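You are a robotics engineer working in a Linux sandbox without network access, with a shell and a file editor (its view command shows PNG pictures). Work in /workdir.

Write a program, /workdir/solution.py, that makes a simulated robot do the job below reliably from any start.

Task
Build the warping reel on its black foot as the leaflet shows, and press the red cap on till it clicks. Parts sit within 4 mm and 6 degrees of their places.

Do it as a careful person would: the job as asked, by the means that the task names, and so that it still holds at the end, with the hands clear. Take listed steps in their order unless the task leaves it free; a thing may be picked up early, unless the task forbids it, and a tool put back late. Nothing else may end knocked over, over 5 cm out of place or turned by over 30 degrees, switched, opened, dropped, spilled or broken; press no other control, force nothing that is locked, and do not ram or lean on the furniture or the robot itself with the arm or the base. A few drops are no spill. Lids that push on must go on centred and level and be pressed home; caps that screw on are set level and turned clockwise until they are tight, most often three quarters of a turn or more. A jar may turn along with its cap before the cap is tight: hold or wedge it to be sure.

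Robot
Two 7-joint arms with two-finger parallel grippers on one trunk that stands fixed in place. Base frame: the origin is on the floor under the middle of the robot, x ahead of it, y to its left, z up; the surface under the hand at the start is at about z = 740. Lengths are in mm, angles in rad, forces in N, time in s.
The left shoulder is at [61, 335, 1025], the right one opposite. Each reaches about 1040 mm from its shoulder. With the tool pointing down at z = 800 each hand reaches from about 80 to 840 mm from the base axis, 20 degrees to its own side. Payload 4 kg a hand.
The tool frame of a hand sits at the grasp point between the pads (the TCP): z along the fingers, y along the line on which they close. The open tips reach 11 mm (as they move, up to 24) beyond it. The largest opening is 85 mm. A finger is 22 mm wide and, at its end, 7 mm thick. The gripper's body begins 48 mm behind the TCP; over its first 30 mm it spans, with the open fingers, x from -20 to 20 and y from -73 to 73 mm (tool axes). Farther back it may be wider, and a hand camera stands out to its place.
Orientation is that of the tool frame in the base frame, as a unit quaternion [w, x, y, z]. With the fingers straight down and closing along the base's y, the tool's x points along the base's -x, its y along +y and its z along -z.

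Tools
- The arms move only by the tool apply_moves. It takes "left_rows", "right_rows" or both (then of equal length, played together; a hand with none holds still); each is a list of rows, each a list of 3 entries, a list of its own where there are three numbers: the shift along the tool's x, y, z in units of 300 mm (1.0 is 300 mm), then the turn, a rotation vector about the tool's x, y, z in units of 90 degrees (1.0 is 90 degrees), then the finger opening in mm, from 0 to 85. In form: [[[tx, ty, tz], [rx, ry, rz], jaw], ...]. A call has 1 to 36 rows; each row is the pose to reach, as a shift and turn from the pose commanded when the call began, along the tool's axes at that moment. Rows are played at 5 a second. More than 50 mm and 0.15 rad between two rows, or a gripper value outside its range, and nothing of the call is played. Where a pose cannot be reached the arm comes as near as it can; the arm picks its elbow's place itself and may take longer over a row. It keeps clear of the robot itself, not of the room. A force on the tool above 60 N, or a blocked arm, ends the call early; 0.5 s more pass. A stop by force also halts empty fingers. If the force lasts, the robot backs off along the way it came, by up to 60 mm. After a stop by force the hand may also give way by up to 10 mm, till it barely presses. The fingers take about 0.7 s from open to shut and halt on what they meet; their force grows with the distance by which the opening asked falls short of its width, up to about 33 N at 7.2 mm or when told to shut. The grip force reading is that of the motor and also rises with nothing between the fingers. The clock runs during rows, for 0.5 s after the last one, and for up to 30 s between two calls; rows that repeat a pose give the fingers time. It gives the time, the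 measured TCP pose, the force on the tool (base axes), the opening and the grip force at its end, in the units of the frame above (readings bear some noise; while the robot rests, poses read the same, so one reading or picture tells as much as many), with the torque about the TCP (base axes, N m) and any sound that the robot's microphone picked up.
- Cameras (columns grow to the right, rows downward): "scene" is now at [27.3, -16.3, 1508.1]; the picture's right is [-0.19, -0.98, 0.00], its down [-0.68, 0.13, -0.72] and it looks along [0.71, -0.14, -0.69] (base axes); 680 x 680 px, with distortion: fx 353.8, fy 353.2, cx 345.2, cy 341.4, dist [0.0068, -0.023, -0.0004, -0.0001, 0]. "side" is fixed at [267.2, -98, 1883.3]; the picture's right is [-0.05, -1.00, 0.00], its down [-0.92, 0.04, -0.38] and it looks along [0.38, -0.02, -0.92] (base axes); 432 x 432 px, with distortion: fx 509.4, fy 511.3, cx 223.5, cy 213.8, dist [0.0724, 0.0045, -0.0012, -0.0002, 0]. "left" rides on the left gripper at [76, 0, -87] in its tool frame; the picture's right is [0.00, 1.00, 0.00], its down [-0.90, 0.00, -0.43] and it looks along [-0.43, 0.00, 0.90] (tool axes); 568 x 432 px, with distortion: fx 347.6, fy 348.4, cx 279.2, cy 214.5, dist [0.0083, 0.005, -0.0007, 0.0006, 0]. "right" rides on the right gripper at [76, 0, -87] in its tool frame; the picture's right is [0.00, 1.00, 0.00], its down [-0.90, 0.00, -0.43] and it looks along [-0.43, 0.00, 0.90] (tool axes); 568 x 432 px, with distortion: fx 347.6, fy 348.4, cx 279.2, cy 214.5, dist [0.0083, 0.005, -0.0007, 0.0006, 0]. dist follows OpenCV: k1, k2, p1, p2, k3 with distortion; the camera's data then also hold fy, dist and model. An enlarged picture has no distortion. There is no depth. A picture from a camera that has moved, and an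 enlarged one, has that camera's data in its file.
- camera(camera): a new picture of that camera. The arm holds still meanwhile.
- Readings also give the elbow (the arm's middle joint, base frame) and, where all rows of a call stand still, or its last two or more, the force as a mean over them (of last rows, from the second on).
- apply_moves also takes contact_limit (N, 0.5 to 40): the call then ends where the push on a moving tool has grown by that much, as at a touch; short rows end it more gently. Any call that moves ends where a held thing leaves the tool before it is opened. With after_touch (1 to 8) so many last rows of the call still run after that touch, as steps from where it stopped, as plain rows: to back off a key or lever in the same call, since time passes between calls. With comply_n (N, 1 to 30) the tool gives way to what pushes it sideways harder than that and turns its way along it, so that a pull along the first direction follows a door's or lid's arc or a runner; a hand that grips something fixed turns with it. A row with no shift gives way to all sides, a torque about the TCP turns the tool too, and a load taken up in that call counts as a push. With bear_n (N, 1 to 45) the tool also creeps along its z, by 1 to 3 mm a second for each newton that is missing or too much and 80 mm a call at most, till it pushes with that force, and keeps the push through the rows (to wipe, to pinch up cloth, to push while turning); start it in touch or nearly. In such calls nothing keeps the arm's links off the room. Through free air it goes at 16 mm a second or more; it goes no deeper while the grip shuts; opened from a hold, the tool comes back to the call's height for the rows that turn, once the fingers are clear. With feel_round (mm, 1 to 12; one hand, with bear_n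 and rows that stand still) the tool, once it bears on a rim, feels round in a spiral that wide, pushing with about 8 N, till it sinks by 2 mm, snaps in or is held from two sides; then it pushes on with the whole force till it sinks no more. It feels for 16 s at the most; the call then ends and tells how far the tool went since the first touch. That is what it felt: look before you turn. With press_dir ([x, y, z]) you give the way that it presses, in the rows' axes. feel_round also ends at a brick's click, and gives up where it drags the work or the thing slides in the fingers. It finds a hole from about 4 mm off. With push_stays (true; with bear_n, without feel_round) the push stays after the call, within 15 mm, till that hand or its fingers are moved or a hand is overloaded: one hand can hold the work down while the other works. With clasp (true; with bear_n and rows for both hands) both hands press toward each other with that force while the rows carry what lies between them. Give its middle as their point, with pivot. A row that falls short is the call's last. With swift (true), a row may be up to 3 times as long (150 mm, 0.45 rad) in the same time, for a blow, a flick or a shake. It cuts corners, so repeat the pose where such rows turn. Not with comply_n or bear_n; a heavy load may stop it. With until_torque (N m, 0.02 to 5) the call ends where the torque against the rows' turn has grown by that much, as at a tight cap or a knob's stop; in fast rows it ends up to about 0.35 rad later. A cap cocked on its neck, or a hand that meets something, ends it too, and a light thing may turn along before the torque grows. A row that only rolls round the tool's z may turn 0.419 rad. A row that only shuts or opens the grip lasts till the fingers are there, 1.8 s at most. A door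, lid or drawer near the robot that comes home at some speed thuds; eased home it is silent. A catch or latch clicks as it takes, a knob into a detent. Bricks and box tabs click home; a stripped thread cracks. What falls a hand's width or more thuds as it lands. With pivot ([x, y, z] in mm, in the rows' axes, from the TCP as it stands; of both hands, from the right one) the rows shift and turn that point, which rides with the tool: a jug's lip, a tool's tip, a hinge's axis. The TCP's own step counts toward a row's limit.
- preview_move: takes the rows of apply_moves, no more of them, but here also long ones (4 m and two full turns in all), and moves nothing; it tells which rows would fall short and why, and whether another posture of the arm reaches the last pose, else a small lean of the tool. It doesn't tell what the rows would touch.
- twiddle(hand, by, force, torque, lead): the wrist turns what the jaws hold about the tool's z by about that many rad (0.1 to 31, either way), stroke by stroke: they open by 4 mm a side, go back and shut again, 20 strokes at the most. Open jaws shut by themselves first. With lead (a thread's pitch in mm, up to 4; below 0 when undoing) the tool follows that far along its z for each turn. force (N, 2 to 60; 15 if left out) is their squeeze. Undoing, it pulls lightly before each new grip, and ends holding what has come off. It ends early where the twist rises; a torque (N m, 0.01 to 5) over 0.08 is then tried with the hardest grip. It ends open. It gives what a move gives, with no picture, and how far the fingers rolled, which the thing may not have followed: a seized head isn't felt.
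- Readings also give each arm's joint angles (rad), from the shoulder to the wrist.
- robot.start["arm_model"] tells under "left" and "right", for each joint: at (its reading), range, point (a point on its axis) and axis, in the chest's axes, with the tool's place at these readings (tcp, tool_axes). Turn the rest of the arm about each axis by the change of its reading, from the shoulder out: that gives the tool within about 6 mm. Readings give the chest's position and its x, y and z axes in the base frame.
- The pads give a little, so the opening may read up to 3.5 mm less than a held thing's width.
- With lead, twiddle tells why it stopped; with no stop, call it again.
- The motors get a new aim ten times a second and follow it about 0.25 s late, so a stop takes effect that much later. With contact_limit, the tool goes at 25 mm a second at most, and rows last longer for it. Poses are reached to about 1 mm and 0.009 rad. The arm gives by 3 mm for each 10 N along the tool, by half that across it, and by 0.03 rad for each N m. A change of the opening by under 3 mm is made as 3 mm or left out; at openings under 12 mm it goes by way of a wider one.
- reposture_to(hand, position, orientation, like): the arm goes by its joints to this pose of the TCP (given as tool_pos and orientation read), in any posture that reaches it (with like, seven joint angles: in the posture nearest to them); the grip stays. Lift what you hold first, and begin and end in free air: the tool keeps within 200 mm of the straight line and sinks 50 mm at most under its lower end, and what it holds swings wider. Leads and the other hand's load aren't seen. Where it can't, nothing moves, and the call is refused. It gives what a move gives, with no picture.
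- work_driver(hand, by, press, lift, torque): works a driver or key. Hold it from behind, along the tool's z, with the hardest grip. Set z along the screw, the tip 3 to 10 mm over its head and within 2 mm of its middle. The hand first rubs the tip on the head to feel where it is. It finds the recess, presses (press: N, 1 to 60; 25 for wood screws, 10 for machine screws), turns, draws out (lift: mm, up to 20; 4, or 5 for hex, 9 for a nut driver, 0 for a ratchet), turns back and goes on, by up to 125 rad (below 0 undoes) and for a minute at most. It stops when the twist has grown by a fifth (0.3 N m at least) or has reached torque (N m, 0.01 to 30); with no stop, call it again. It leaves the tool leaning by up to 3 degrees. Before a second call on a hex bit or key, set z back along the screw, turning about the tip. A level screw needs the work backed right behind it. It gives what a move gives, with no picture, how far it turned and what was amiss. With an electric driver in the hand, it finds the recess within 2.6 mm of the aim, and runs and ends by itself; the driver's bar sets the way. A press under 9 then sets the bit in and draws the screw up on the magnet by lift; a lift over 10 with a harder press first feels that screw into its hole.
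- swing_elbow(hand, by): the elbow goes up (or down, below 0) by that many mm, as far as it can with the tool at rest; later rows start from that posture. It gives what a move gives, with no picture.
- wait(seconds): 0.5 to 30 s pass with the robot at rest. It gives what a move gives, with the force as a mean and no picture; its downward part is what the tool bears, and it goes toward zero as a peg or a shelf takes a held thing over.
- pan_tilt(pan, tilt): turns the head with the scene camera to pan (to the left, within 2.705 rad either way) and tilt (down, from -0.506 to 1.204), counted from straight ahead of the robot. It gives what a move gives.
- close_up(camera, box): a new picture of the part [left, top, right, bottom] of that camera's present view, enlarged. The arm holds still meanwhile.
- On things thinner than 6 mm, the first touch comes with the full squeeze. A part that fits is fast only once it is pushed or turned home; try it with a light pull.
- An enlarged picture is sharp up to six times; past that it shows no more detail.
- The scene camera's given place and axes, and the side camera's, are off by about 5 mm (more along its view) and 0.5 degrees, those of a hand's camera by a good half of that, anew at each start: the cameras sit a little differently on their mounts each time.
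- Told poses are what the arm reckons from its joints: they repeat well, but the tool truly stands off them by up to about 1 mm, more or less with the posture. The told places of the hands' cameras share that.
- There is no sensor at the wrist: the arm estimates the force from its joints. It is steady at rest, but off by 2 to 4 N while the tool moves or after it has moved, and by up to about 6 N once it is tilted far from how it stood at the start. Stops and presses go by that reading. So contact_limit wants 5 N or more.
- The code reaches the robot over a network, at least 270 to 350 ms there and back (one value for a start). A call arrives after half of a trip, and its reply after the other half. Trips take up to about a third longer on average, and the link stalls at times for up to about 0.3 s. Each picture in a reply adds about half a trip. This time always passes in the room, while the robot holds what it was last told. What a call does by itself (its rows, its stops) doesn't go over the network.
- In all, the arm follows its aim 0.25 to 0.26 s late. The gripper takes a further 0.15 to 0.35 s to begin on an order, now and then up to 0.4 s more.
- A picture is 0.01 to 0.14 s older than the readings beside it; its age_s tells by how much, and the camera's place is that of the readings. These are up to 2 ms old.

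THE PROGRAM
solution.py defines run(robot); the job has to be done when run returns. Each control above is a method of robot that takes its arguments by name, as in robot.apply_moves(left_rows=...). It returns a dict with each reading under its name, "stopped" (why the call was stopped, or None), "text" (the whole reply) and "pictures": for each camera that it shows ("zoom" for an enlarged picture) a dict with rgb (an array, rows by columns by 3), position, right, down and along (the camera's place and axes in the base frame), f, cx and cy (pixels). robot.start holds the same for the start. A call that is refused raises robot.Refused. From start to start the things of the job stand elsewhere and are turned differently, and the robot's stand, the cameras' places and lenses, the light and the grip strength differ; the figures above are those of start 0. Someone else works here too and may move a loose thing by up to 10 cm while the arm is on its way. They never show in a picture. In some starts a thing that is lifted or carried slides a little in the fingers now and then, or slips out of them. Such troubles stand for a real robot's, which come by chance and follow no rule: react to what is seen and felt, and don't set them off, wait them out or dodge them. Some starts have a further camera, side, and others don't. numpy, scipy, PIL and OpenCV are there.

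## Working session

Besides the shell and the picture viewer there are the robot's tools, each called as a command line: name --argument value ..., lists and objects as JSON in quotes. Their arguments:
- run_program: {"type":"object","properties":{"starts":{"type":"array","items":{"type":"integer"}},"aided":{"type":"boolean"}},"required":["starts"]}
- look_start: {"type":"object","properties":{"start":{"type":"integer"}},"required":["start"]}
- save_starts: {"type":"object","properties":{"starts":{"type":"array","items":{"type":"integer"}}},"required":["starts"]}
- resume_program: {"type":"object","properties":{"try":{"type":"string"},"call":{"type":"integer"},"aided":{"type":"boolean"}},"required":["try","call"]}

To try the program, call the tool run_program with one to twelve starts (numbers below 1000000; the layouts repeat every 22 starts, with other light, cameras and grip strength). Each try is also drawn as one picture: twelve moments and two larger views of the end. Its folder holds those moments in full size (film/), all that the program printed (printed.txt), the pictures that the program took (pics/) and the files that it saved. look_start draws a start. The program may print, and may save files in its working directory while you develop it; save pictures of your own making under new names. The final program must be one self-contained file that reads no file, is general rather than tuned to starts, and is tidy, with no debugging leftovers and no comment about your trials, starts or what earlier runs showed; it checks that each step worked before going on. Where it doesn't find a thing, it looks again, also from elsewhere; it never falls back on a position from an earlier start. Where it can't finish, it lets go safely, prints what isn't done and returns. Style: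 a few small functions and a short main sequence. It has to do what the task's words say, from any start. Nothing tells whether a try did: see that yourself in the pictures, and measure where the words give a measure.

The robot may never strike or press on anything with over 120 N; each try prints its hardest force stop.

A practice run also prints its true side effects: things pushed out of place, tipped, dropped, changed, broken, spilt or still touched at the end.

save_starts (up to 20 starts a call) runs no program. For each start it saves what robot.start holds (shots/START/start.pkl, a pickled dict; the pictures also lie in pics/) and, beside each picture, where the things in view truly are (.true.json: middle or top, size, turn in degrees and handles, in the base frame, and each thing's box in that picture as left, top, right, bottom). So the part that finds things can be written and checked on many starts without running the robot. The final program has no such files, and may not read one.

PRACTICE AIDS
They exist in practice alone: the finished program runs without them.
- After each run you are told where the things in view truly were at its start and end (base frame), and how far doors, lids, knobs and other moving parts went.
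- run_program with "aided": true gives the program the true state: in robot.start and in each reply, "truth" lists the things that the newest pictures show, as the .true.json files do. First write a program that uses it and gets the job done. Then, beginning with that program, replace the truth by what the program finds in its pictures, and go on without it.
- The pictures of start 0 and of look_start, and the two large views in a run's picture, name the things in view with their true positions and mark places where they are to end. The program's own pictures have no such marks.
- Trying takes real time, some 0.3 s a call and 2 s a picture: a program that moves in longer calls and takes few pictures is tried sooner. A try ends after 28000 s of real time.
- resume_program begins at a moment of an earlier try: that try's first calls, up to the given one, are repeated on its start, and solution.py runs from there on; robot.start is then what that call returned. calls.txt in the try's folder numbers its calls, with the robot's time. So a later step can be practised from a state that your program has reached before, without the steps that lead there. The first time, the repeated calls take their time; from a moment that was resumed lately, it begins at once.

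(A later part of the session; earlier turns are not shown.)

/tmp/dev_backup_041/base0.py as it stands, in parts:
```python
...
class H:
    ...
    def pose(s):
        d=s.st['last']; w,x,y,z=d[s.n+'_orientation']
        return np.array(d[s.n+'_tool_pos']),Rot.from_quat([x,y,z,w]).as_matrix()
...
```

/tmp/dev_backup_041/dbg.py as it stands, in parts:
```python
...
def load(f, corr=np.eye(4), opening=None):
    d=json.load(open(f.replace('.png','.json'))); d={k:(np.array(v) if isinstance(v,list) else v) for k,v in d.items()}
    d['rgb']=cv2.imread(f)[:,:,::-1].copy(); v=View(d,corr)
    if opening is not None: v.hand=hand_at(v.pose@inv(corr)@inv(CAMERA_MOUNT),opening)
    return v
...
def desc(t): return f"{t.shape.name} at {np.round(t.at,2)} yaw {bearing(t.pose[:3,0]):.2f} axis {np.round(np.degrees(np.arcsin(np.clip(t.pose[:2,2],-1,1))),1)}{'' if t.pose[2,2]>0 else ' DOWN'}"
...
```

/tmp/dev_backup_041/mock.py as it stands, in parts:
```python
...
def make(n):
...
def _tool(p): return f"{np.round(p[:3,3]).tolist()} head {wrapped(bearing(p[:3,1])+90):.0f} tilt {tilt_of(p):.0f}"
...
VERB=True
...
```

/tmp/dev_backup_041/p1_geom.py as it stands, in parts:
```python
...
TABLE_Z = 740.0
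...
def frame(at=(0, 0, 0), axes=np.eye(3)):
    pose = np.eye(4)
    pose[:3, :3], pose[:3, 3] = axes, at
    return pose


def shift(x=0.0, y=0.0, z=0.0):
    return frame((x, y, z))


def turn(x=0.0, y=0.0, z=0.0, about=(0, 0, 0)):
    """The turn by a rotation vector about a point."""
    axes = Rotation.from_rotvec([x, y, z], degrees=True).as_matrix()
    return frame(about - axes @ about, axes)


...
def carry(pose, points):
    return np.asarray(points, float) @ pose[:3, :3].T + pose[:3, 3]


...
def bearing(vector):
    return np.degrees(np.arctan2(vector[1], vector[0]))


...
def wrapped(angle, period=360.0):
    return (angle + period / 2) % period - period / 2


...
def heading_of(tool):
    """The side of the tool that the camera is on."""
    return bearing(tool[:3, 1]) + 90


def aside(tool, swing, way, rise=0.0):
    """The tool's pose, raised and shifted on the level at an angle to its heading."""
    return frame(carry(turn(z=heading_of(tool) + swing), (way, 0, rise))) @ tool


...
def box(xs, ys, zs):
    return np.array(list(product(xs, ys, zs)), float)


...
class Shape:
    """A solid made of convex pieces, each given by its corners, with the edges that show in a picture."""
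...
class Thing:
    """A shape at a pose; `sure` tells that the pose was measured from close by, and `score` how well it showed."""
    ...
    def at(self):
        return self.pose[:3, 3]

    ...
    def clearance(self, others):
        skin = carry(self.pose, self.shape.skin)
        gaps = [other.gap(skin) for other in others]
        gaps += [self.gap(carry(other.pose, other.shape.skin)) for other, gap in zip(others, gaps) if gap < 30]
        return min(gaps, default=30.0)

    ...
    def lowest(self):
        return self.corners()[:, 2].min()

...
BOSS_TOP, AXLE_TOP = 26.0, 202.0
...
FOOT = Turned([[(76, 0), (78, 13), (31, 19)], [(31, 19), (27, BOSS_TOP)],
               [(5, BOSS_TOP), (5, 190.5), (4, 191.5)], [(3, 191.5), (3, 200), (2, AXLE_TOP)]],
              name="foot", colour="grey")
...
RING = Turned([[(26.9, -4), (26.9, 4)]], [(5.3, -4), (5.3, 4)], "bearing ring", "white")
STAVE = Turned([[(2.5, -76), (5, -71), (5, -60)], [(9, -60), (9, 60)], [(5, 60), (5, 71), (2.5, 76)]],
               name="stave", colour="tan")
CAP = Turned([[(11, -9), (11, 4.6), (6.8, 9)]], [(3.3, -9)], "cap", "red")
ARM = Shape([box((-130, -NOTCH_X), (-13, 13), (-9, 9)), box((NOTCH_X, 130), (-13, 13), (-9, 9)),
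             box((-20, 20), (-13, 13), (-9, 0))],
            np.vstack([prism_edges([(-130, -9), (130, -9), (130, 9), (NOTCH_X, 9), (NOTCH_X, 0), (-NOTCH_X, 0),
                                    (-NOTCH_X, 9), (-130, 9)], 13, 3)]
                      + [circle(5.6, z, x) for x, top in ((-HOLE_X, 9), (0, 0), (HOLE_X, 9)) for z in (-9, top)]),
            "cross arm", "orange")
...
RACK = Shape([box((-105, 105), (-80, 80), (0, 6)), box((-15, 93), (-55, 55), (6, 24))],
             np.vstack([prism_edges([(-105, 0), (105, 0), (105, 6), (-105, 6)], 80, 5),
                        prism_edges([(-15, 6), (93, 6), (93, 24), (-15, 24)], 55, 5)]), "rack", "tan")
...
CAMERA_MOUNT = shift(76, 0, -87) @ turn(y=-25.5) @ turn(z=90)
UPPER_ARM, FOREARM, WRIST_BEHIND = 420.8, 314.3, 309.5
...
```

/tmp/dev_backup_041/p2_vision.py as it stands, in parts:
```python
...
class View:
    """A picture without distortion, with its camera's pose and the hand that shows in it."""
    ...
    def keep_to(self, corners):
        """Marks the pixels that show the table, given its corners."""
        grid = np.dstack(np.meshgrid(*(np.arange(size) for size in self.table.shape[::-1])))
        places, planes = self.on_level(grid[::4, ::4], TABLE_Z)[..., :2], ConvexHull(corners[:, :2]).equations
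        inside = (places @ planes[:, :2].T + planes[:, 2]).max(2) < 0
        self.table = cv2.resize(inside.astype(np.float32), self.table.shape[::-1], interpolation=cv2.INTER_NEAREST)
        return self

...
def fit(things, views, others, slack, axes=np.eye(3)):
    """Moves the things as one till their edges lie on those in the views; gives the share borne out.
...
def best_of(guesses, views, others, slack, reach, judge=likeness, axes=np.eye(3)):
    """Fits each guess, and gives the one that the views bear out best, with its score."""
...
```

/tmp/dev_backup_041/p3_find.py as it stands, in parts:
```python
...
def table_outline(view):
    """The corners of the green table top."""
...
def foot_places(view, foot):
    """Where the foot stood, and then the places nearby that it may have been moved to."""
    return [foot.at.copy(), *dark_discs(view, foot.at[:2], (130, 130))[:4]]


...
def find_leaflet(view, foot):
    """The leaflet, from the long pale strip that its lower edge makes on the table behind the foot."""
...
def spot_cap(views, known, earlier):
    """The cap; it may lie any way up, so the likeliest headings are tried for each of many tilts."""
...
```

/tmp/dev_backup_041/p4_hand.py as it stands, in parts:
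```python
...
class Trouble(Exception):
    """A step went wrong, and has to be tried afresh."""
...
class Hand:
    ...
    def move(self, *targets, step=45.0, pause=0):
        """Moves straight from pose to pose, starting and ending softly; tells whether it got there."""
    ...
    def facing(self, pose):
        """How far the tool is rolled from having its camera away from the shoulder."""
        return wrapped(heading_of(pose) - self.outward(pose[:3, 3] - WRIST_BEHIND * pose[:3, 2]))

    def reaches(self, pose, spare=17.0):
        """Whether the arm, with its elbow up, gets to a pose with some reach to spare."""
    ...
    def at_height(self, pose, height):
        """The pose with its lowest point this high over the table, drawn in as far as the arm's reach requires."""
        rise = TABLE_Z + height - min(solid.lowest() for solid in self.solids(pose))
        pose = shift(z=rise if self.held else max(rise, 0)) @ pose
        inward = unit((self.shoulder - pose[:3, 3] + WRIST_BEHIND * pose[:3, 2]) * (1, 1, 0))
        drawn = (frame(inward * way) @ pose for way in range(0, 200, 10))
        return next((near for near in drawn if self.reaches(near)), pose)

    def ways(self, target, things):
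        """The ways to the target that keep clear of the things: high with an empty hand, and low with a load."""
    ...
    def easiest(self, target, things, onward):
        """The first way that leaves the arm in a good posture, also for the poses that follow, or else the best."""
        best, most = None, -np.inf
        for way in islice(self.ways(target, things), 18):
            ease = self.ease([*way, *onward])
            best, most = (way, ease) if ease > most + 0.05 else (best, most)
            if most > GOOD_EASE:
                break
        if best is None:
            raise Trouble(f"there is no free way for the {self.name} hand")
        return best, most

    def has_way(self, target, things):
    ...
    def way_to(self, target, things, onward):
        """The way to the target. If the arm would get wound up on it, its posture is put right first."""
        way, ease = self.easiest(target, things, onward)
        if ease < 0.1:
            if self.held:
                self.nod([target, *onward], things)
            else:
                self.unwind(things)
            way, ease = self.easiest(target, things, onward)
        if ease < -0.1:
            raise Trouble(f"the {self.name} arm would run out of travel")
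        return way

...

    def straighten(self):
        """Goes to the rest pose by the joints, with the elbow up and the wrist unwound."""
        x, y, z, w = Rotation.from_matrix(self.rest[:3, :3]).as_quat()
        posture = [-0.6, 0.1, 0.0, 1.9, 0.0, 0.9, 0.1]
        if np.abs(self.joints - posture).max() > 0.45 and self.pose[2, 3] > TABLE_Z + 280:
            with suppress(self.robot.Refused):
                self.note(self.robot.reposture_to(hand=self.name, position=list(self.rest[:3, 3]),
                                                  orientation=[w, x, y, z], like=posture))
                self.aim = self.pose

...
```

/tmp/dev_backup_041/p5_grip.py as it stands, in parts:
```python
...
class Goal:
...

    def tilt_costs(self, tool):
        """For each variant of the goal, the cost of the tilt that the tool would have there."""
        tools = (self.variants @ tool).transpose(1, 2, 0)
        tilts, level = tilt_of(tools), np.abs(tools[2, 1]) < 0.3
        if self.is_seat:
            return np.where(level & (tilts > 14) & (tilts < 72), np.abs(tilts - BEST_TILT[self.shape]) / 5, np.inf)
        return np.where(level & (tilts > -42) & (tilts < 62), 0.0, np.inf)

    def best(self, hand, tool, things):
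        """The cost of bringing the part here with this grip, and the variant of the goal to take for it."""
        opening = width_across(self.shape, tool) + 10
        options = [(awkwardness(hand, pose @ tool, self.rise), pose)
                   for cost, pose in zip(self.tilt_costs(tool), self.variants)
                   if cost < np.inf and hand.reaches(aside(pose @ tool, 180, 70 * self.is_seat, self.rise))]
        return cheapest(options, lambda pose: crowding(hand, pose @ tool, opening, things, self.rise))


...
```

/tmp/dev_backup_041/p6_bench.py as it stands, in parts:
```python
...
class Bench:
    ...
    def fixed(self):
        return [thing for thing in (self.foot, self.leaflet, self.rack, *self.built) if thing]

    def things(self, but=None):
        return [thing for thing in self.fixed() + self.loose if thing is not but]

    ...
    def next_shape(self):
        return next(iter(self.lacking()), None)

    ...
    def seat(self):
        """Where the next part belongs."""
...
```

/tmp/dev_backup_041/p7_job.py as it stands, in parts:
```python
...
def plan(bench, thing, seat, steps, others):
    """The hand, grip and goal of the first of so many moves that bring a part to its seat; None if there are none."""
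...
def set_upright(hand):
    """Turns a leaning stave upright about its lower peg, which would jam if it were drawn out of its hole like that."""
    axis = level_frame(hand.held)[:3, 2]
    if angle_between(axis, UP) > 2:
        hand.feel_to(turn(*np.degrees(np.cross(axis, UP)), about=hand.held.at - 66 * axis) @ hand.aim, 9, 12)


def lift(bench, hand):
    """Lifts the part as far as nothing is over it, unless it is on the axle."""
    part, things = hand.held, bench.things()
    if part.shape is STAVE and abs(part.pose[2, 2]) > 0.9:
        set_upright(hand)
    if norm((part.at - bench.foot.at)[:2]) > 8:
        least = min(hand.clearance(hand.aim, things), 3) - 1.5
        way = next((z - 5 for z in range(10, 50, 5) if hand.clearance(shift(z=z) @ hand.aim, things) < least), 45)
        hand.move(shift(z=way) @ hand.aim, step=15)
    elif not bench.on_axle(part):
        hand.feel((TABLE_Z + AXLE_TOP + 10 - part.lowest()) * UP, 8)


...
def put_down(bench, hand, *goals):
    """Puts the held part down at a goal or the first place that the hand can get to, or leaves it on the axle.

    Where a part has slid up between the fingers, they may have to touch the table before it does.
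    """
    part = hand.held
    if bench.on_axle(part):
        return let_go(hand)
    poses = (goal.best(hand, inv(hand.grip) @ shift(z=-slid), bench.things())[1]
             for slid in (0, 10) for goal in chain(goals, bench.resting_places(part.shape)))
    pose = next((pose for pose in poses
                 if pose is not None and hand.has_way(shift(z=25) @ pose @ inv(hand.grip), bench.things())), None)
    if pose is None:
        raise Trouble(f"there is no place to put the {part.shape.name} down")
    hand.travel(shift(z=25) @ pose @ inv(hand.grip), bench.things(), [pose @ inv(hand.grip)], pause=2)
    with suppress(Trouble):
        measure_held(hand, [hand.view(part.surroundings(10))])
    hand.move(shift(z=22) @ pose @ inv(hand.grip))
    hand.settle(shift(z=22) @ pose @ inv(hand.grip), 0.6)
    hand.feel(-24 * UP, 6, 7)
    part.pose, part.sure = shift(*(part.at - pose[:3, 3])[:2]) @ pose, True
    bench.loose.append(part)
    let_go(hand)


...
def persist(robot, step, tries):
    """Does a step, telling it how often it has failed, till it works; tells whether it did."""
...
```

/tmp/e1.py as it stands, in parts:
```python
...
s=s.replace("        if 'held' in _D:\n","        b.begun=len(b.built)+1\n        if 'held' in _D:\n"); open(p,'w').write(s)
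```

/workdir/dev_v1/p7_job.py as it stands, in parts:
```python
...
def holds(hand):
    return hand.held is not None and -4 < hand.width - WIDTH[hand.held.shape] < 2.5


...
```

View /tmp/m.png

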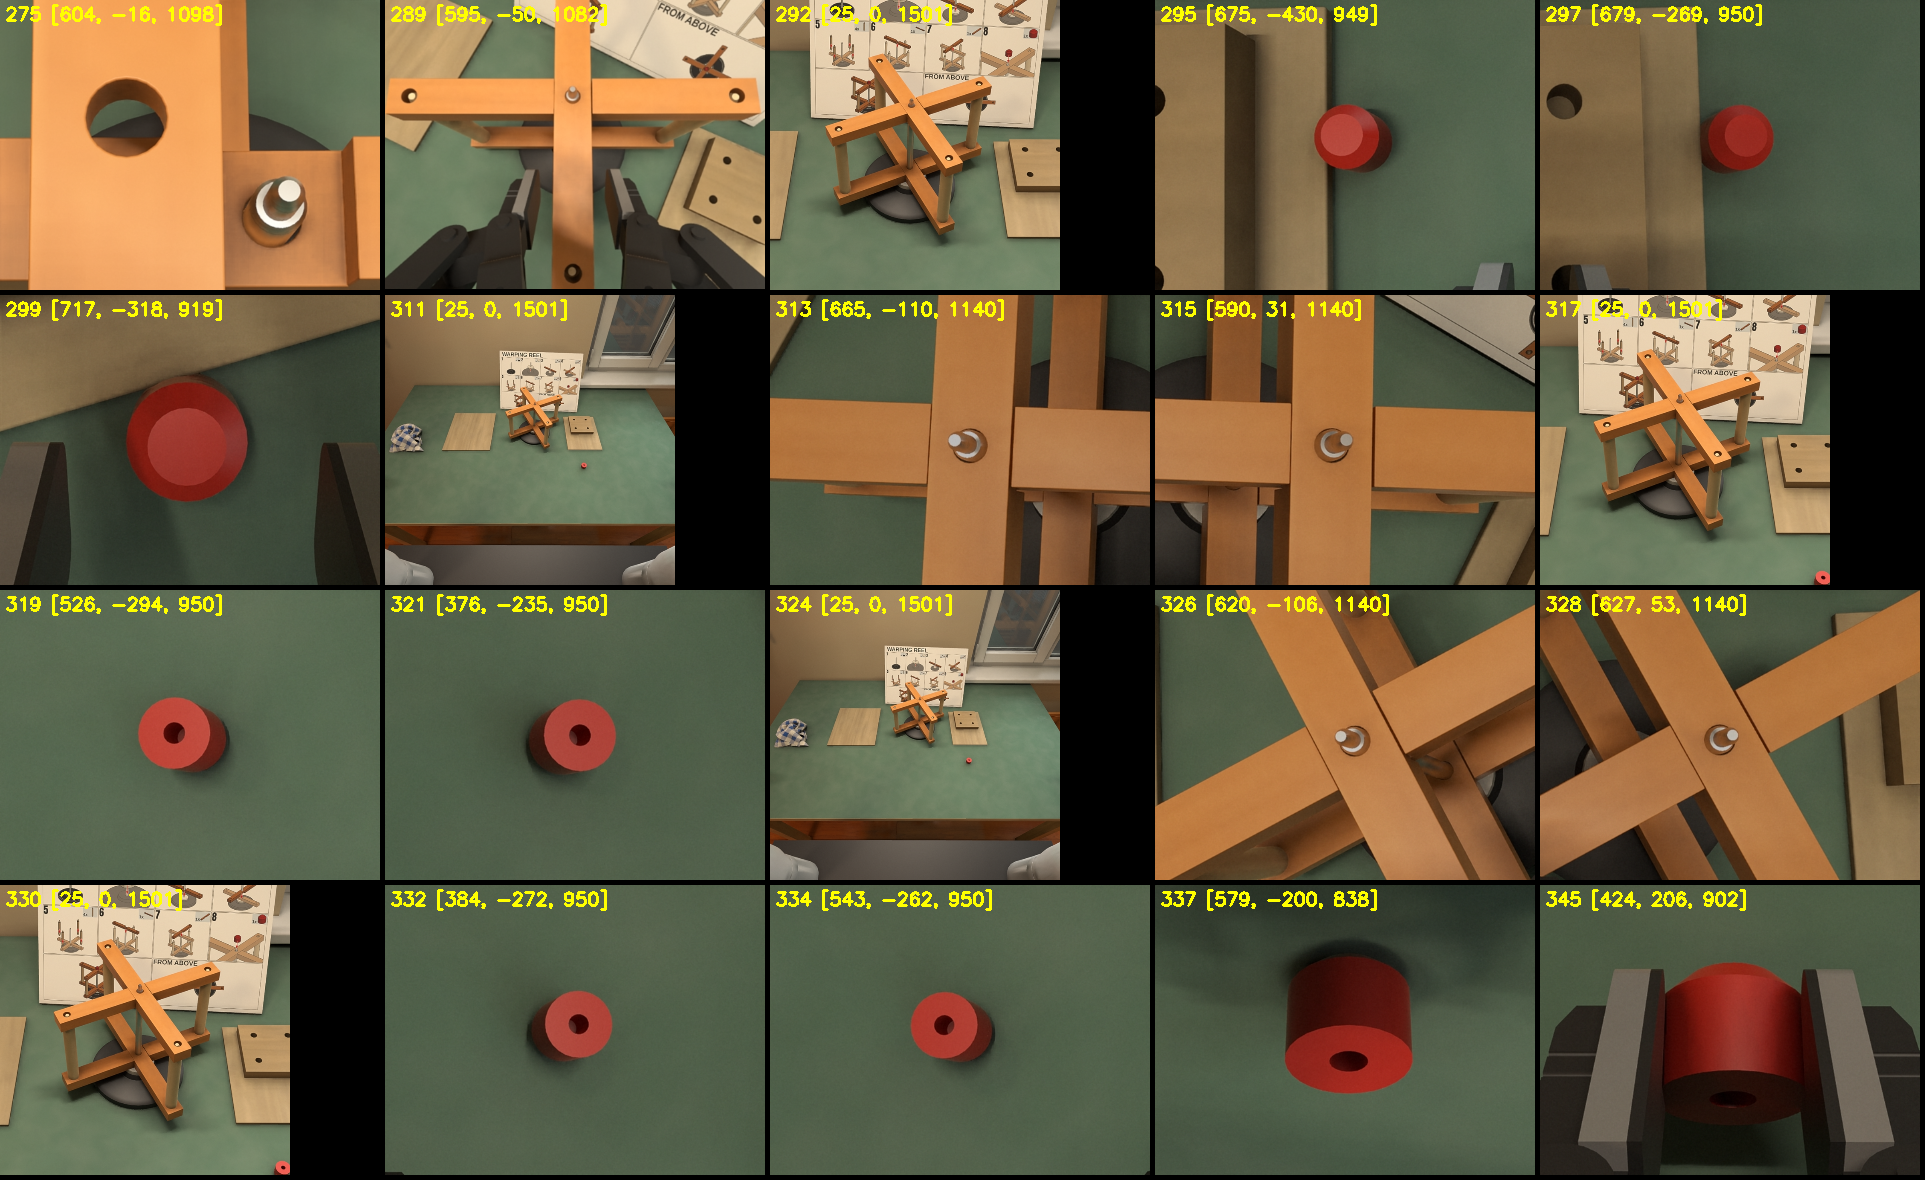

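```bash
cd /workdir; cat > /tmp/a20.py <<'E'
import sys; sys.argv=['x']
exec(open('/workdir/dev/mock.py').read().split("if __name__")[0])
r,b=make(0)
d='/workdir/runs/042_start20/pics/'
def cam(n):
    j=json.load(open(d+n+'.json')); return frame(j['position'],Rotation.from_matrix(np.c_[j['right'],j['down'],j['along']]).as_matrix())
b.foot=Thing(FOOT,shift(651,-25,740)); b.rack=Thing(RACK,shift(650,-260,740))
v=View({**{k:(np.array(x) if isinstance(x,list) else x) for k,x in json.load(open(d+'311_zoom.json')).items()},'rgb':cv2.imread(d+'311_zoom.png')[:,:,::-1]})
b.overview=v; b.table=table_outline(v); b.leaflet=find_leaflet(v.keep_to(b.table),b.foot); print(desc(b.leaflet))
b.built=[Thing(RING,shift(651,-25,770))]+[Thing(ARM,shift(651,-25,z)@turn(z=y)@turn(x=f)) for z,y,f in ((783,-65,0),(783,25,180))]+[Thing(STAVE,shift(x,y,852)) for x,y in ((701,-129),(755,25),(602,78),(547,-74))]+[Thing(ARM,shift(651,-25,z)@turn(z=y)@turn(x=f)) for z,y,f in ((921,-65,0),(921,25,180))]
b.board=Thing(Shape([box((-120,120),(-110,110),(0,6))]),shift(660,290,740))
b.loose=[]
if __name__=='__main__':
    h=b.right
    for n in ('337_zoom','345_zoom'): print(_tool(cam(n)@inv(CAMERA_MOUNT)))
    p=shift(z=-25)@cam('345_zoom')@inv(CAMERA_MOUNT)
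    cap=Thing(CAP,shift(469,201,751)@turn(z=heading_of(p))@turn(y=90)); b.loose=[cap]
    h.aim=p@shift(z=-32); h.opening=34
    print(_tool(h.aim),[h.reaches(h.aim,s) for s in (0,6,17)],h.facing(h.aim),h.clearance(h.aim,b.things()))
    w=h.aim[:3,3]-WRIST_BEHIND*h.aim[:3,2]-h.shoulder; print(w,norm(w))
    print(len(list(islice(h.ways(h.rest,b.things()),5))))
    for z in (0,10,30,60,100,150,200,250): 
        q=shift(z=z)@h.aim; print(z,[h.reaches(q,s) for s in (0,6,17)],_tool(h.at_height(h.aim,z+20)),h.reaches(h.at_height(h.aim,z+20)))
E
python3 /tmp/a20.py
```

```text
     reposture False [-0.611, 0.09, 0.005, 1.855, -0.03, 0.935, 0.107]
     reposture False [-0.612, 0.09, 0.006, 1.855, -0.031, 0.936, 0.109]
 at [796.08 -40.53 740.  ] yaw -3.81 axis [-0.  0.]
[472.0, -234.0, 811.0] head 18 tilt -35
[453.0, 201.0, 791.0] head -0 tilt 55
[427.0, 202.0, 784.0] head -0 tilt 55 [False, False, False] -78.11135675092872 14.94530464584193
[114.79 543.51 -66.13] 559.4262142472884
0
0 [False, False, False] [427.0, 202.0, 784.0] head -0 tilt 55 False
10 [False, False, False] [427.0, 202.0, 793.0] head -0 tilt 55 False
30 [False, False, False] [427.0, 202.0, 813.0] head -0 tilt 55 False
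60 [False, False, False] [427.0, 202.0, 843.0] head -0 tilt 55 False
100 [False, False, False] [427.0, 202.0, 883.0] head -0 tilt 55 False
150 [False, False, False] [427.0, 202.0, 933.0] head -0 tilt 55 False
200 [False, False, False] [427.0, 202.0, 983.0] head -0 tilt 55 False
250 [False, False, False] [427.0, 202.0, 1033.0] head -0 tilt 55 False
```

```bash
cd /workdir; cat > /tmp/b20.py <<'E'
exec(open('/tmp/a20.py').read().split("if __name__")[0] if False else open('/tmp/a20.py').read().rsplit("if __name__",1)[0])
def pic(n): return {**{k:(np.array(x) if isinstance(x,list) else x) for k,x in json.load(open(d+n+'.json')).items()},'rgb':cv2.imread(d+n+'.png')[:,:,::-1]}
# offline calibration of the hands' cameras from the logged pictures
fs=sorted(glob.glob(d+'*.json')); names=[os.path.basename(f)[:-5] for f in fs]; print(names[:24])
def calib(ns):
    marks=np.array([(0, 0, 12), (0, 0, AXLE_TOP - 8)]); sights=[]
    for n in ns:
        view=View(pic(n)); g=[Thing(FOOT,frame(p)) for p in foot_places(view,b.foot)]
        foot=best_of(g,[view],[],(5,5,5,0,0,0),12)[0]; s=fit([foot],[view],[],(5,5,5,1,1,0))
        if s>0.5: sights.append((view.pose,carry(inv(view.pose)@foot.pose,marks)))
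    def misses(values):
        correction, foot = shift(*values[:3]) @ turn(*values[3:6]), shift(*values[6:], TABLE_Z)
        errors = [(carry(inv(pose @ correction) @ foot, marks) - seen) / (0.5, 0.5, 0.8) for pose, seen in sights]
        return np.r_[np.ravel(errors), values[:6] / (2, 2, 3, 0.25, 0.25, 0.25)]
    values = least_squares(misses, np.r_[np.zeros(6), b.foot.at[:2]], loss="soft_l1").x
    print(len(sights),values.round(2)); return shift(*values[:3]) @ turn(*values[3:6])
C={h:calib([n for n in names if n.endswith(h) and not n.startswith('000')][:4]) for h in ('left','right')}
pickle.dump(C,open('/tmp/C20.pkl','wb'))
for ns in (('319_zoom','321_zoom'),('332_zoom','334_zoom')):
    views=[View(pic(n),C['right']).keep_to(b.table) for n in ns]
    cap=spot_cap(views,b.fixed(),[])[0]; print(desc(cap),cap.pose[:3,2].round(3),cap.lowest())
    b.loose=[cap]
    for steps in (1,2,3):
        t=time.process_time(); m=plan(b,cap,b.seat(),steps,b.things(but=cap)); print(steps,m and (m[0].name,_tool(cap.pose@m[1]),desc(Thing(CAP,m[2].pose))),round(time.process_time()-t,1))
E
python3 /tmp/b20.py
```

```text
     reposture False [-0.611, 0.09, 0.005, 1.855, -0.03, 0.935, 0.107]
     reposture False [-0.612, 0.09, 0.006, 1.855, -0.031, 0.936, 0.109]
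 at [796.08 -40.53 740.  ] yaw -3.81 axis [-0.  0.]
['000_left', '000_right', '000_scene', '000_side', '008_scene', '009_zoom', '012_left', '015_left', '018_left', '021_left', '027_right', '029_right', '032_right', '035_right', '039_zoom', '042_zoom', '044_zoom', '047_zoom', '057_right', '058_zoom', '075_zoom', '081_left', '083_left', '085_left']
4 [  0.22   1.63  -4.18   0.61  -0.1    0.16 650.18 -23.4 ]
4 [ -0.75  -0.15   0.11  -0.02  -0.03  -0.03 651.48 -26.16]
cap at [ 458.52 -237.33  749.98] yaw -179.97 axis [-0.2  0.1] DOWN [-0.  0. -1.] 740.9472932324152
1 None 0.4
2 None 11.7
3 None 12.1
cap at [ 458.6  -237.35  749.62] yaw -179.73 axis [-0.3 -0.1] DOWN [-0.01 -0.   -1.  ] 740.5797060041518
1 None 0.4
2 ('right', '[471.0, -233.0, 768.0] head 18 tilt -35', 'cap at [470. 200. 751.] yaw 0.00 axis [90.  0.]') 1.0
3 ('right', '[471.0, -233.0, 768.0] head 18 tilt -35', 'cap at [470. 200. 751.] yaw 0.00 axis [90.  0.]') 1.6
```

```bash
cd /workdir; sed -n 286,304p dev/p4_hand.py; cat > /tmp/e2.py <<'E'
def sub(p,a,b):
    p='/workdir/dev/'+p; s=open(p).read(); assert s.count(a)==1,(p,a,s.count(a)); open(p,'w').write(s.replace(a,b))
sub('p5_grip.py','''    def tilt_costs(self, tool):
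        """For each variant of the goal, the cost of the tilt that the tool would have there."""
        tools = (self.variants @ tool).transpose(1, 2, 0)
''','''    def poses(self, tool):
        """The variants of the goal, with a round part turned so that the jaws of this grip are level in some."""
        return self.variants @ turn(z=-wrapped(bearing(tool[:3, 1]), 15) * (self.shape is not ARM))

    def tilt_costs(self, tool):
        """For each variant of the goal, the cost of the tilt that the tool would have there."""
        tools = (self.poses(tool) @ tool).transpose(1, 2, 0)
''')
sub('p5_grip.py','''                   for cost, pose in zip(self.tilt_costs(tool), self.variants)
                   if cost < np.inf and hand.reaches(aside(pose @ tool, 180, 70 * self.is_seat, self.rise))]
''','''                   for cost, pose in zip(self.tilt_costs(tool), self.poses(tool))
                   if cost < np.inf and hand.reaches(aside(pose @ tool, 180, 70 if self.is_seat else 30, self.rise))]
''')
sub('p4_hand.py','''        if best is None:
            raise Trouble(f"there is no free way for the {self.name} hand")
        return best, most
''','''        return best, most
''')
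sub('p4_hand.py','''        """The way to the target. If the arm would get wound up on it, its posture is put right first."""
        way, ease = self.easiest(target, things, onward)
        if ease < 0.1:
''','''        """The way to the target. A hand that is hemmed in rises first; an arm that would wind up is put right."""
        way, ease = self.easiest(target, things, onward)
        if way is None and self.aim[2, 3] < TABLE_Z + 250:
            self.rise(things)
            way, ease = self.easiest(target, things, onward)
        if way and ease < 0.1:
''')
sub('p4_hand.py','''        if ease < -0.1:
            raise Trouble(f"the {self.name} arm would run out of travel")
''','''        if ease < -0.1:
            raise Trouble(f"there is no free way for the {self.name} hand")
''')
sub('p4_hand.py','''    def straighten(self):
''','''    def rise(self, things):
        """Goes straight up by 45 mm, or as far as nothing is over the hand and what it holds."""
        least = min(self.clearance(self.aim, things), 3) - 1.5
        way = next((z - 5 for z in range(10, 50, 5) if self.clearance(shift(z=z) @ self.aim, things) < least), 45)
        self.move(shift(z=way) @ self.aim, step=15)

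    def straighten(self):
''')
sub('p7_job.py','''    part, things = hand.held, bench.things()
    if part.shape is STAVE and abs(part.pose[2, 2]) > 0.9:
        set_upright(hand)
    if norm((part.at - bench.foot.at)[:2]) > 8:
        least = min(hand.clearance(hand.aim, things), 3) - 1.5
        way = next((z - 5 for z in range(10, 50, 5) if hand.clearance(shift(z=z) @ hand.aim, things) < least), 45)
        hand.move(shift(z=way) @ hand.aim, step=15)
''','''    part = hand.held
    if part.shape is STAVE and abs(part.pose[2, 2]) > 0.9:
        set_upright(hand)
    if norm((part.at - bench.foot.at)[:2]) > 8:
        hand.rise(bench.things())
''')
E
python3 /tmp/e2.py; python3 /tmp/b20.py | tail -8; ls dev; ls shots | tr '\n' ' '; nproc
```

```text
        self.straighten()

    def nod(self, onward, things):
        """Tips the tool to the side that best suits the poses ahead, taking the wrist through its straight position."""
        nods = [shift(z=20) @ self.aim @ turn(z=side) @ turn(x=15) @ turn(z=-side) for side in range(0, 360, 20)]
        eases = [self.ease([pose, self.at_height(pose, 220), *onward]) for pose in nods]
        eases = np.min([np.roll(eases, step) for step in (-1, 0, 1)], axis=0)
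        for k in np.argsort(-eases):
            if eases[k] > 0.1 and self.clearance(nods[k], things) > 12:
                return self.move(nods[k])
        return False

    def park(self, things):
        if span(self.aim, self.rest) > 20:
            self.travel(self.rest, things)
            self.straighten()

    def camera_pose(self, pose):
        return pose @ CAMERA_MOUNT @ self.correction
cap at [ 458.52 -237.33  749.98] yaw -179.97 axis [-0.2  0.1] DOWN [-0.  0. -1.] 740.9472932324152
1 None 0.5
2 ('right', '[456.0, -252.0, 767.0] head 81 tilt 48', 'cap at [470. 200. 751.] yaw 0.00 axis [90.  0.]') 2.1
3 ('right', '[456.0, -252.0, 767.0] head 81 tilt 48', 'cap at [470. 200. 751.] yaw 0.00 axis [90.  0.]') 2.7
cap at [ 458.6  -237.35  749.62] yaw -179.73 axis [-0.3 -0.1] DOWN [-0.01 -0.   -1.  ] 740.5797060041518
1 None 0.5
2 ('right', '[455.0, -252.0, 766.0] head 78 tilt 52', 'cap at [470. 200. 751.] yaw 0.00 axis [90.  0.]') 2.1
3 ('right', '[455.0, -252.0, 766.0] head 78 tilt 52', 'cap at [470. 200. 751.] yaw 0.00 axis [90.  0.]') 2.8
base0.py
brief.sh
brief2.sh
build.sh
dbg.py
ed.py
env.py
footer.py
margins.py
mc.py
mkstate.py
mock.py
mockall.sh
mont.py
p1_geom.py
p2_vision.py
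p3_find.py
p4_hand.py
p5_grip.py
p6_bench.py
p7_job.py
pic.py
0 1 10 11 12 13 14 15 16 17 18 19 2 220 221 222 223 224 225 226 227 228 229 230 231 232 233 234 235 236 237 238 239 242 243 244 245 246 247 248 249 250 251 252 253 254 255 256 257 258 259 260 261 271 3 4 5 6 7 8 9 2
```

```bash
cd /workdir; cat > dev/fuzz.py <<'E'
# fuzz.py seed count [shape names] : a part dropped at a random place, planner + kinematic mock only
import sys; ARGS=sys.argv[1:]; sys.argv=['x']
exec(open('/workdir/dev/mock.py').read().rsplit("if __name__",1)[0]); VERB='-v' in ARGS
import io,contextlib,copy
LAY=[0,1,2,3,4,5,7,8,9,11,12,13,14,16,17,19]; cache={}
def setup(seed):
    g=np.random.default_rng(seed); n=LAY[g.integers(len(LAY))]
    r,b=make(n)
    if not b.rack: return None
    k=[0,1,2,3,4,5,6,7,8,9,9,9][g.integers(12)]
    for _ in range(k+1):
        sh=b.next_shape(); seat=b.seat().pose
        c=[t for t in b.loose if t.shape is sh]
        if sh is ARM: c.sort(key=lambda t:(abs(t.pose[2,2]-seat[2,2])>0.3,norm(t.at-b.foot.at)))
        if not c: return None
        b.loose.remove(c[0])
        if _<k: b.built.append(Thing(sh,seat))
    att={RING:[turn()],ARM:[turn(x=x) for x in (0,180,90,270)],STAVE:[turn(y=90)],CAP:[turn(),turn(x=180),turn(y=90),turn(y=90)]}[sh]
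    for _ in range(500):
        a=turn(z=g.uniform(0,360))@att[g.integers(len(att))]
        if sh is not ARM: a=a@turn(z=g.uniform(0,360))
        xy=(c[0].at[:2]+(b.foot.at[:2]-c[0].at[:2])*g.uniform(0,1))+g.normal(0,70,2)-(30,0)
        for z in (0,6):
            t=Thing(sh,shift(*xy,TABLE_Z+z-Thing(sh,a).lowest()+g.uniform(-.5,.8))@turn(*g.normal(0,.3,2))@a)
            if t.clearance(b.things())>0.5 and t.clearance([b.board])>-0.6: b.loose.append(t); return r,b,t,n,k
for seed in ([int(a[1:]) for a in ARGS if a[0]=='='] or range(int(ARGS[0]),int(ARGS[0])+int(ARGS[1]))):
    m=setup(seed)
    if not m: continue
    r,b,t,n,k=m; d0=desc(t); cl=t.clearance([b.foot,*b.built]); cr=t.clearance([b.rack,b.leaflet]+[o for o in b.loose if o is not t]); t0=time.process_time(); out=io.StringIO(); r.least=9; rel=(t.at-b.foot.at)[:2]
    # the dropped part is the only one of its kind that is left, as it will be in the end
    b.spare=[o for o in b.loose if o.shape is t.shape and o is not t]
    _plan=plan
    def plan(bench,thing,*a,_p=_plan): return None if any(norm(thing.at-o.at)<1 for o in bench.spare) else _p(bench,thing,*a)
    try:
        with contextlib.redirect_stdout(sys.stdout if VERB else out):
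            ok=persist(r,partial(add_part,b),3)
            for h in b.hands: persist(r,partial(stand_back,b,h),3)
    except Exception as e:
        import traceback; traceback.print_exc(); ok='CRASH'
    plan=_plan
    print(seed,'OK  ' if ok is True else 'FAIL',f'lay {n} k {k}',d0,f'from foot {norm(rel):.0f} reel gap {cl:.0f} other gap {cr:.0f} t {r.t:.0f} cpu {time.process_time()-t0:.0f} least {r.least:.2f}',out.getvalue().strip().splitlines(),flush=True)
E
export OMP_NUM_THREADS=1 OPENBLAS_NUM_THREADS=1; (timeout 560 python3 dev/fuzz.py 0 200 > /tmp/f1.txt 2>&1 & timeout 560 python3 dev/fuzz.py 1000 200 > /tmp/f2.txt 2>&1; wait); cat /tmp/f[12].txt | grep -c OK; cat /tmp/f[12].txt | grep -v "OK .*\[\]$" | cut -c1-300
```

```text
79
6 FAIL lay 8 k 6 stave at [694.6  -60.61 748.69] yaw -90.87 axis [86.8  3.2] DOWN from foot 91 reel gap 5 other gap 30 t 18 cpu 89 least 1.50 ['there is no stave that can be taken', 'there is no stave that can be taken', 'there is no stave that can be taken']
7 OK   lay 19 k 7 cross arm at [609.45 165.19 759.11] yaw -37.00 axis [-37. -53.] DOWN from foot 221 reel gap 30 other gap 30 t 88 cpu 7 least 0.33 ['there is no free way for the left hand']
16 FAIL lay 9 k 6 stave at [795.95 -18.89 749.62] yaw 11.25 axis [-11.4  78.6] from foot 128 reel gap 20 other gap 2 t 19 cpu 21 least 0.80 ['there is no stave that can be taken', 'there is no stave that can be taken', 'there is no stave that can be taken']
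30 FAIL lay 1 k 2 cross arm at [623.8  126.72 755.65] yaw -35.17 axis [-0.5 -0.1] from foot 177 reel gap 30 other gap 20 t 60 cpu 23 least -0.29 ['there is no free way for the right hand', 'there is no free way for the right hand', 'there is no free way for the right hand', 'there is no free way for
35 FAIL lay 1 k 4 stave at [ 727.51 -128.44  748.8 ] yaw 153.39 axis [-26.8 -63.2] from foot 132 reel gap 17 other gap 4 t 18 cpu 24 least 1.41 ['there is no stave that can be taken', 'there is no stave that can be taken', 'there is no stave that can be taken']
41 FAIL lay 12 k 9 cap at [662.33 -57.48 751.61] yaw -116.33 axis [ 63.6 -26.4] from foot 122 reel gap 25 other gap 30 t 23 cpu 33 least 1.44 ['there is no cap that can be taken', 'there is no cap that can be taken', 'there is no cap that can be taken']
43 FAIL lay 9 k 7 cross arm at [501.16 139.49 753.48] yaw 15.76 axis [ 15.8 -74.2] from foot 212 reel gap 25 other gap 30 t 60 cpu 2 least 0.23 ['there is no place to put the cross arm down', "the cross arm can't be brought to its seat with this grip", "the cross arm can't be brought to its seat wit
48 FAIL lay 2 k 4 stave at [ 643.08 -272.32  748.76] yaw -102.85 axis [-77.1  12.9] from foot 96 reel gap 8 other gap 27 t 17 cpu 75 least 1.11 ['there is no stave that can be taken', 'there is no stave that can be taken', 'there is no stave that can be taken']
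49 FAIL lay 0 k 4 stave at [ 752.2  -227.96  754.68] yaw -43.67 axis [43.7 46.3] from foot 108 reel gap 10 other gap 4 t 35 cpu 36 least 0.96 ['there is no place to put the stave down', "the stave can't be brought to its seat with this grip", "the stave can't be brought to its seat with this grip", 
1016 FAIL lay 12 k 2 cross arm at [387.83  95.41 753.23] yaw 86.16 axis [-86.1   3.8] from foot 198 reel gap 30 other gap 30 t 15 cpu 19 least 1.62 ['there is no cross arm that can be taken', 'there is no cross arm that can be taken', 'there is no cross arm that can be taken']
1017 FAIL lay 19 k 9 cap at [ 786.11 -241.13  756.89] yaw -154.68 axis [ 25.7 -64.3] from foot 223 reel gap 30 other gap 2 t 19 cpu 62 least 1.24 ['there is no cap that can be taken', 'there is no cap that can be taken', 'there is no cap that can be taken']
1018 FAIL lay 17 k 7 cross arm at [527.   -54.61 752.52] yaw 29.74 axis [-29.7  60.3] DOWN from foot 159 reel gap 9 other gap 30 t 47 cpu 1 least 0.54 ['there is no place to put the cross arm down', "the cross arm can't be brought to its seat with this grip", "the cross arm can't be brought to its s
1019 OK   lay 5 k 2 cross arm at [609.99  20.98 755.64] yaw -108.70 axis [-0.3 -0. ] DOWN from foot 129 reel gap 3 other gap 7 t 81 cpu 4 least 0.59 ['there is no free way for the left hand']
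1021 FAIL lay 2 k 4 stave at [ 850.65 -425.11  754.95] yaw -13.77 axis [-13.8 -76.2] from foot 320 reel gap 30 other gap 2 t 14 cpu 1 least 1.61 ['there is no stave that can be taken', 'there is no stave that can be taken', 'there is no stave that can be taken']
1022 OK   lay 16 k 0 bearing ring at [ 413.06 -368.22  743.69] yaw -157.76 axis [0.1 0.4] from foot 233 reel gap 30 other gap 30 t 86 cpu 13 least 0.33 ['there is no free way for the right hand']
1032 FAIL lay 7 k 9 cap at [707.81 -92.99 750.61] yaw 83.11 axis [-82.6   7.4] from foot 148 reel gap 17 other gap 23 t 25 cpu 100 least 0.47 ['there is no cap that can be taken', 'there is no cap that can be taken', 'there is no cap that can be taken']
1039 FAIL lay 9 k 9 cap at [ 622.73 -117.82  751.33] yaw 82.97 axis [-83.   7.] DOWN from foot 143 reel gap 30 other gap 7 t 21 cpu 146 least 1.29 ['there is no cap that can be taken', 'there is no cap that can be taken', 'there is no cap that can be taken']
1040 FAIL lay 4 k 9 cap at [ 460.77 -157.98  749.02] yaw 35.79 axis [ 0.5 -0. ] DOWN from foot 281 reel gap 30 other gap 30 t 50 cpu 6 least 0.41 ['there is no place to put the cap down', "the cap can't be brought to its seat with this grip", "the cap can't be brought to its seat with this grip", 't
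1041 FAIL lay 17 k 9 cap at [642.53  17.79 749.42] yaw -55.83 axis [ 0.  -0.1] from foot 111 reel gap 16 other gap 30 t 204 cpu 5 least 1.04 ['there is no cap that can be taken', 'there is no cap that can be taken', 'there is no cap that can be taken']
```

```bash
cd /workdir; for f in runs/0[0-4]*/printed.txt; do grep -H "TROUBLE.*slipped" $f | sed 's/runs.//; s/.printed.txt//' | while read l; do echo "$l"; done; done | cut -c1-120; echo; for f in $(grep -l "TROUBLE.*slipped" runs/0[2-4]*/printed.txt); do echo == $f; awk '/TAKE/{t=$0} /TROUBLE.*slipped/{print t; print; w=1; next} w&&/TAKE|seated\?/{print; w=0}' $f | cut -c1-150; done
```

```text
013_start12:[290s #112] TROUBLE the cross arm slipped out of the fingers
016_start2:[316s #113] TROUBLE the cross arm slipped out of the fingers
024_start14:[272s #102] TROUBLE the cross arm slipped out of the fingers
024_start19:[518s #233] TROUBLE the cross arm slipped out of the fingers
024_start24:[216s #78] TROUBLE the cross arm slipped out of the fingers
028_start25:[569s #255] TROUBLE the cross arm slipped out of the fingers
031_start231:[543s #216] TROUBLE the stave slipped out of the fingers
031_start234:[288s #100] TROUBLE the cross arm slipped out of the fingers
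031_start244:[784s #325] TROUBLE the cap slipped out of the fingers
031_start247:[280s #100] TROUBLE the cross arm slipped out of the fingers
036_start234:[608s #234] TROUBLE the stave slipped out of the fingers
039_start272:[523s #218] TROUBLE the cross arm slipped out of the fingers
039_start273:[594s #256] TROUBLE the cross arm slipped out of the fingers

== runs/024_start14/printed.txt
[251s #92] TAKE cross arm [714.3, 163.0, 755.9] yaw 0.5 lean [-0.0, -0.1] DOWN at [661.3, 162.5, 774.2] head 1 tilt 35
[272s #102] TROUBLE the cross arm slipped out of the fingers
[278s #104]    seated? cross arm [688.4, -119.1, 800.3] yaw -73.8 lean [-0.3, -0.0] DOWN 0.43 0.81
== runs/024_start19/printed.txt
[492s #222] TAKE cross arm [667.0, 315.6, 755.2] yaw 3.4 lean [0.2, -1.1] at [614.1, 312.1, 773.5] head 3 tilt 35
[518s #233] TROUBLE the cross arm slipped out of the fingers
[524s #236]    seated? cross arm [682.3, -41.7, 798.4] yaw -41.3 lean [0.8, -0.9] 0.46 0.89
== runs/024_start24/printed.txt
[193s #69] TAKE cross arm [700.1, 39.2, 754.6] yaw -5.8 lean [-0.3, -0.0] at [647.3, 44.6, 772.6] head -6 tilt 35
[216s #78] TROUBLE the cross arm slipped out of the fingers
[226s #82]    seated? cross arm [654.2, -179.7, 802.5] yaw -5.2 lean [-0.7, -0.1] 0.29 0.0
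== runs/028_start25/printed.txt
[553s #247] TAKE cross arm [722.8, 318.9, 755.2] yaw -4.0 lean [0.0, 0.5] DOWN at [669.9, 322.4, 773.4] head -4 tilt 35
[569s #255] TROUBLE the cross arm slipped out of the fingers
[580s #259]    seated? cross arm [682.0, -3.2, 798.7] yaw 13.1 lean [0.2, -0.4] DOWN 0.62 1.0
== runs/031_start231/printed.txt
[521s #207] TAKE stave [766.7, -240.4, 824.7] yaw -0.0 lean [0.6, 0.4] at [764.4, -240.4, 874.0] head 7 tilt 27
[543s #216] TROUBLE the stave slipped out of the fingers
[548s #218]    seated? stave [557.1, 28.7, 852.0] yaw -0.3 lean [2.2, 11.9] 0.49 1.0
== runs/031_start234/printed.txt
[264s #88] TAKE cross arm [712.9, 162.3, 754.9] yaw 0.6 lean [0.3, -0.7] DOWN at [659.8, 161.9, 772.8] head 1 tilt 35
[288s #100] TROUBLE the cross arm slipped out of the fingers
[294s #102]    seated? cross arm [688.9, -114.5, 800.6] yaw -73.4 lean [-0.2, 0.2] DOWN 0.41 0.75
== runs/031_start244/printed.txt
[761s #313] TAKE cap [594.8, -400.6, 756.5] yaw 0.0 lean [0.1, 0.0] at [588.6, -399.0, 775.1] head -14 tilt 20
[784s #325] TROUBLE the cap slipped out of the fingers
[824s #339] TAKE cap [574.7, -228.1, 754.3] yaw 0.0 lean [0.3, 0.5] at [569.2, -237.6, 772.1] head 59 tilt 41
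== runs/031_start247/printed.txt
[255s #88] TAKE cross arm [659.5, 111.5, 755.0] yaw -0.0 lean [-0.0, -1.2] DOWN at [606.5, 111.9, 773.3] head -0 tilt 35
[280s #100] TROUBLE the cross arm slipped out of the fingers
[286s #102]    seated? cross arm [668.8, -89.2, 802.5] yaw -59.3 lean [0.4, -0.9] DOWN 0.41 0.71
== runs/036_start234/printed.txt
[580s #221] TAKE stave [768.6, -388.2, 824.7] yaw 0.3 lean [0.1, -0.1] at [765.8, -388.3, 874.0] head 2 tilt 28
[608s #234] TROUBLE the stave slipped out of the fingers
[614s #237]    seated? stave [567.1, -122.6, 851.3] yaw 0.8 lean [-9.4, 8.1] 0.43 0.95
== runs/039_start272/printed.txt
[501s #209] TAKE cross arm [654.2, 360.6, 756.2] yaw 1.1 lean [0.1, -1.5] at [601.2, 359.1, 774.5] head 1 tilt 35
[523s #218] TROUBLE the cross arm slipped out of the fingers
[526s #220]    seated? cross arm [683.4, 29.2, 797.0] yaw -47.6 lean [1.0, -1.3] 0.48 0.96
== runs/039_start273/printed.txt
[577s #247] TAKE cross arm [658.2, 417.6, 756.4] yaw -2.2 lean [-0.3, -1.9] DOWN at [605.3, 420.2, 774.8] head -2 tilt 35
[594s #256] TROUBLE the cross arm slipped out of the fingers
[602s #259]    seated? cross arm [678.0, 16.3, 940.9] yaw 124.1 lean [0.4, -0.5] DOWN 0.4 0.59
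```

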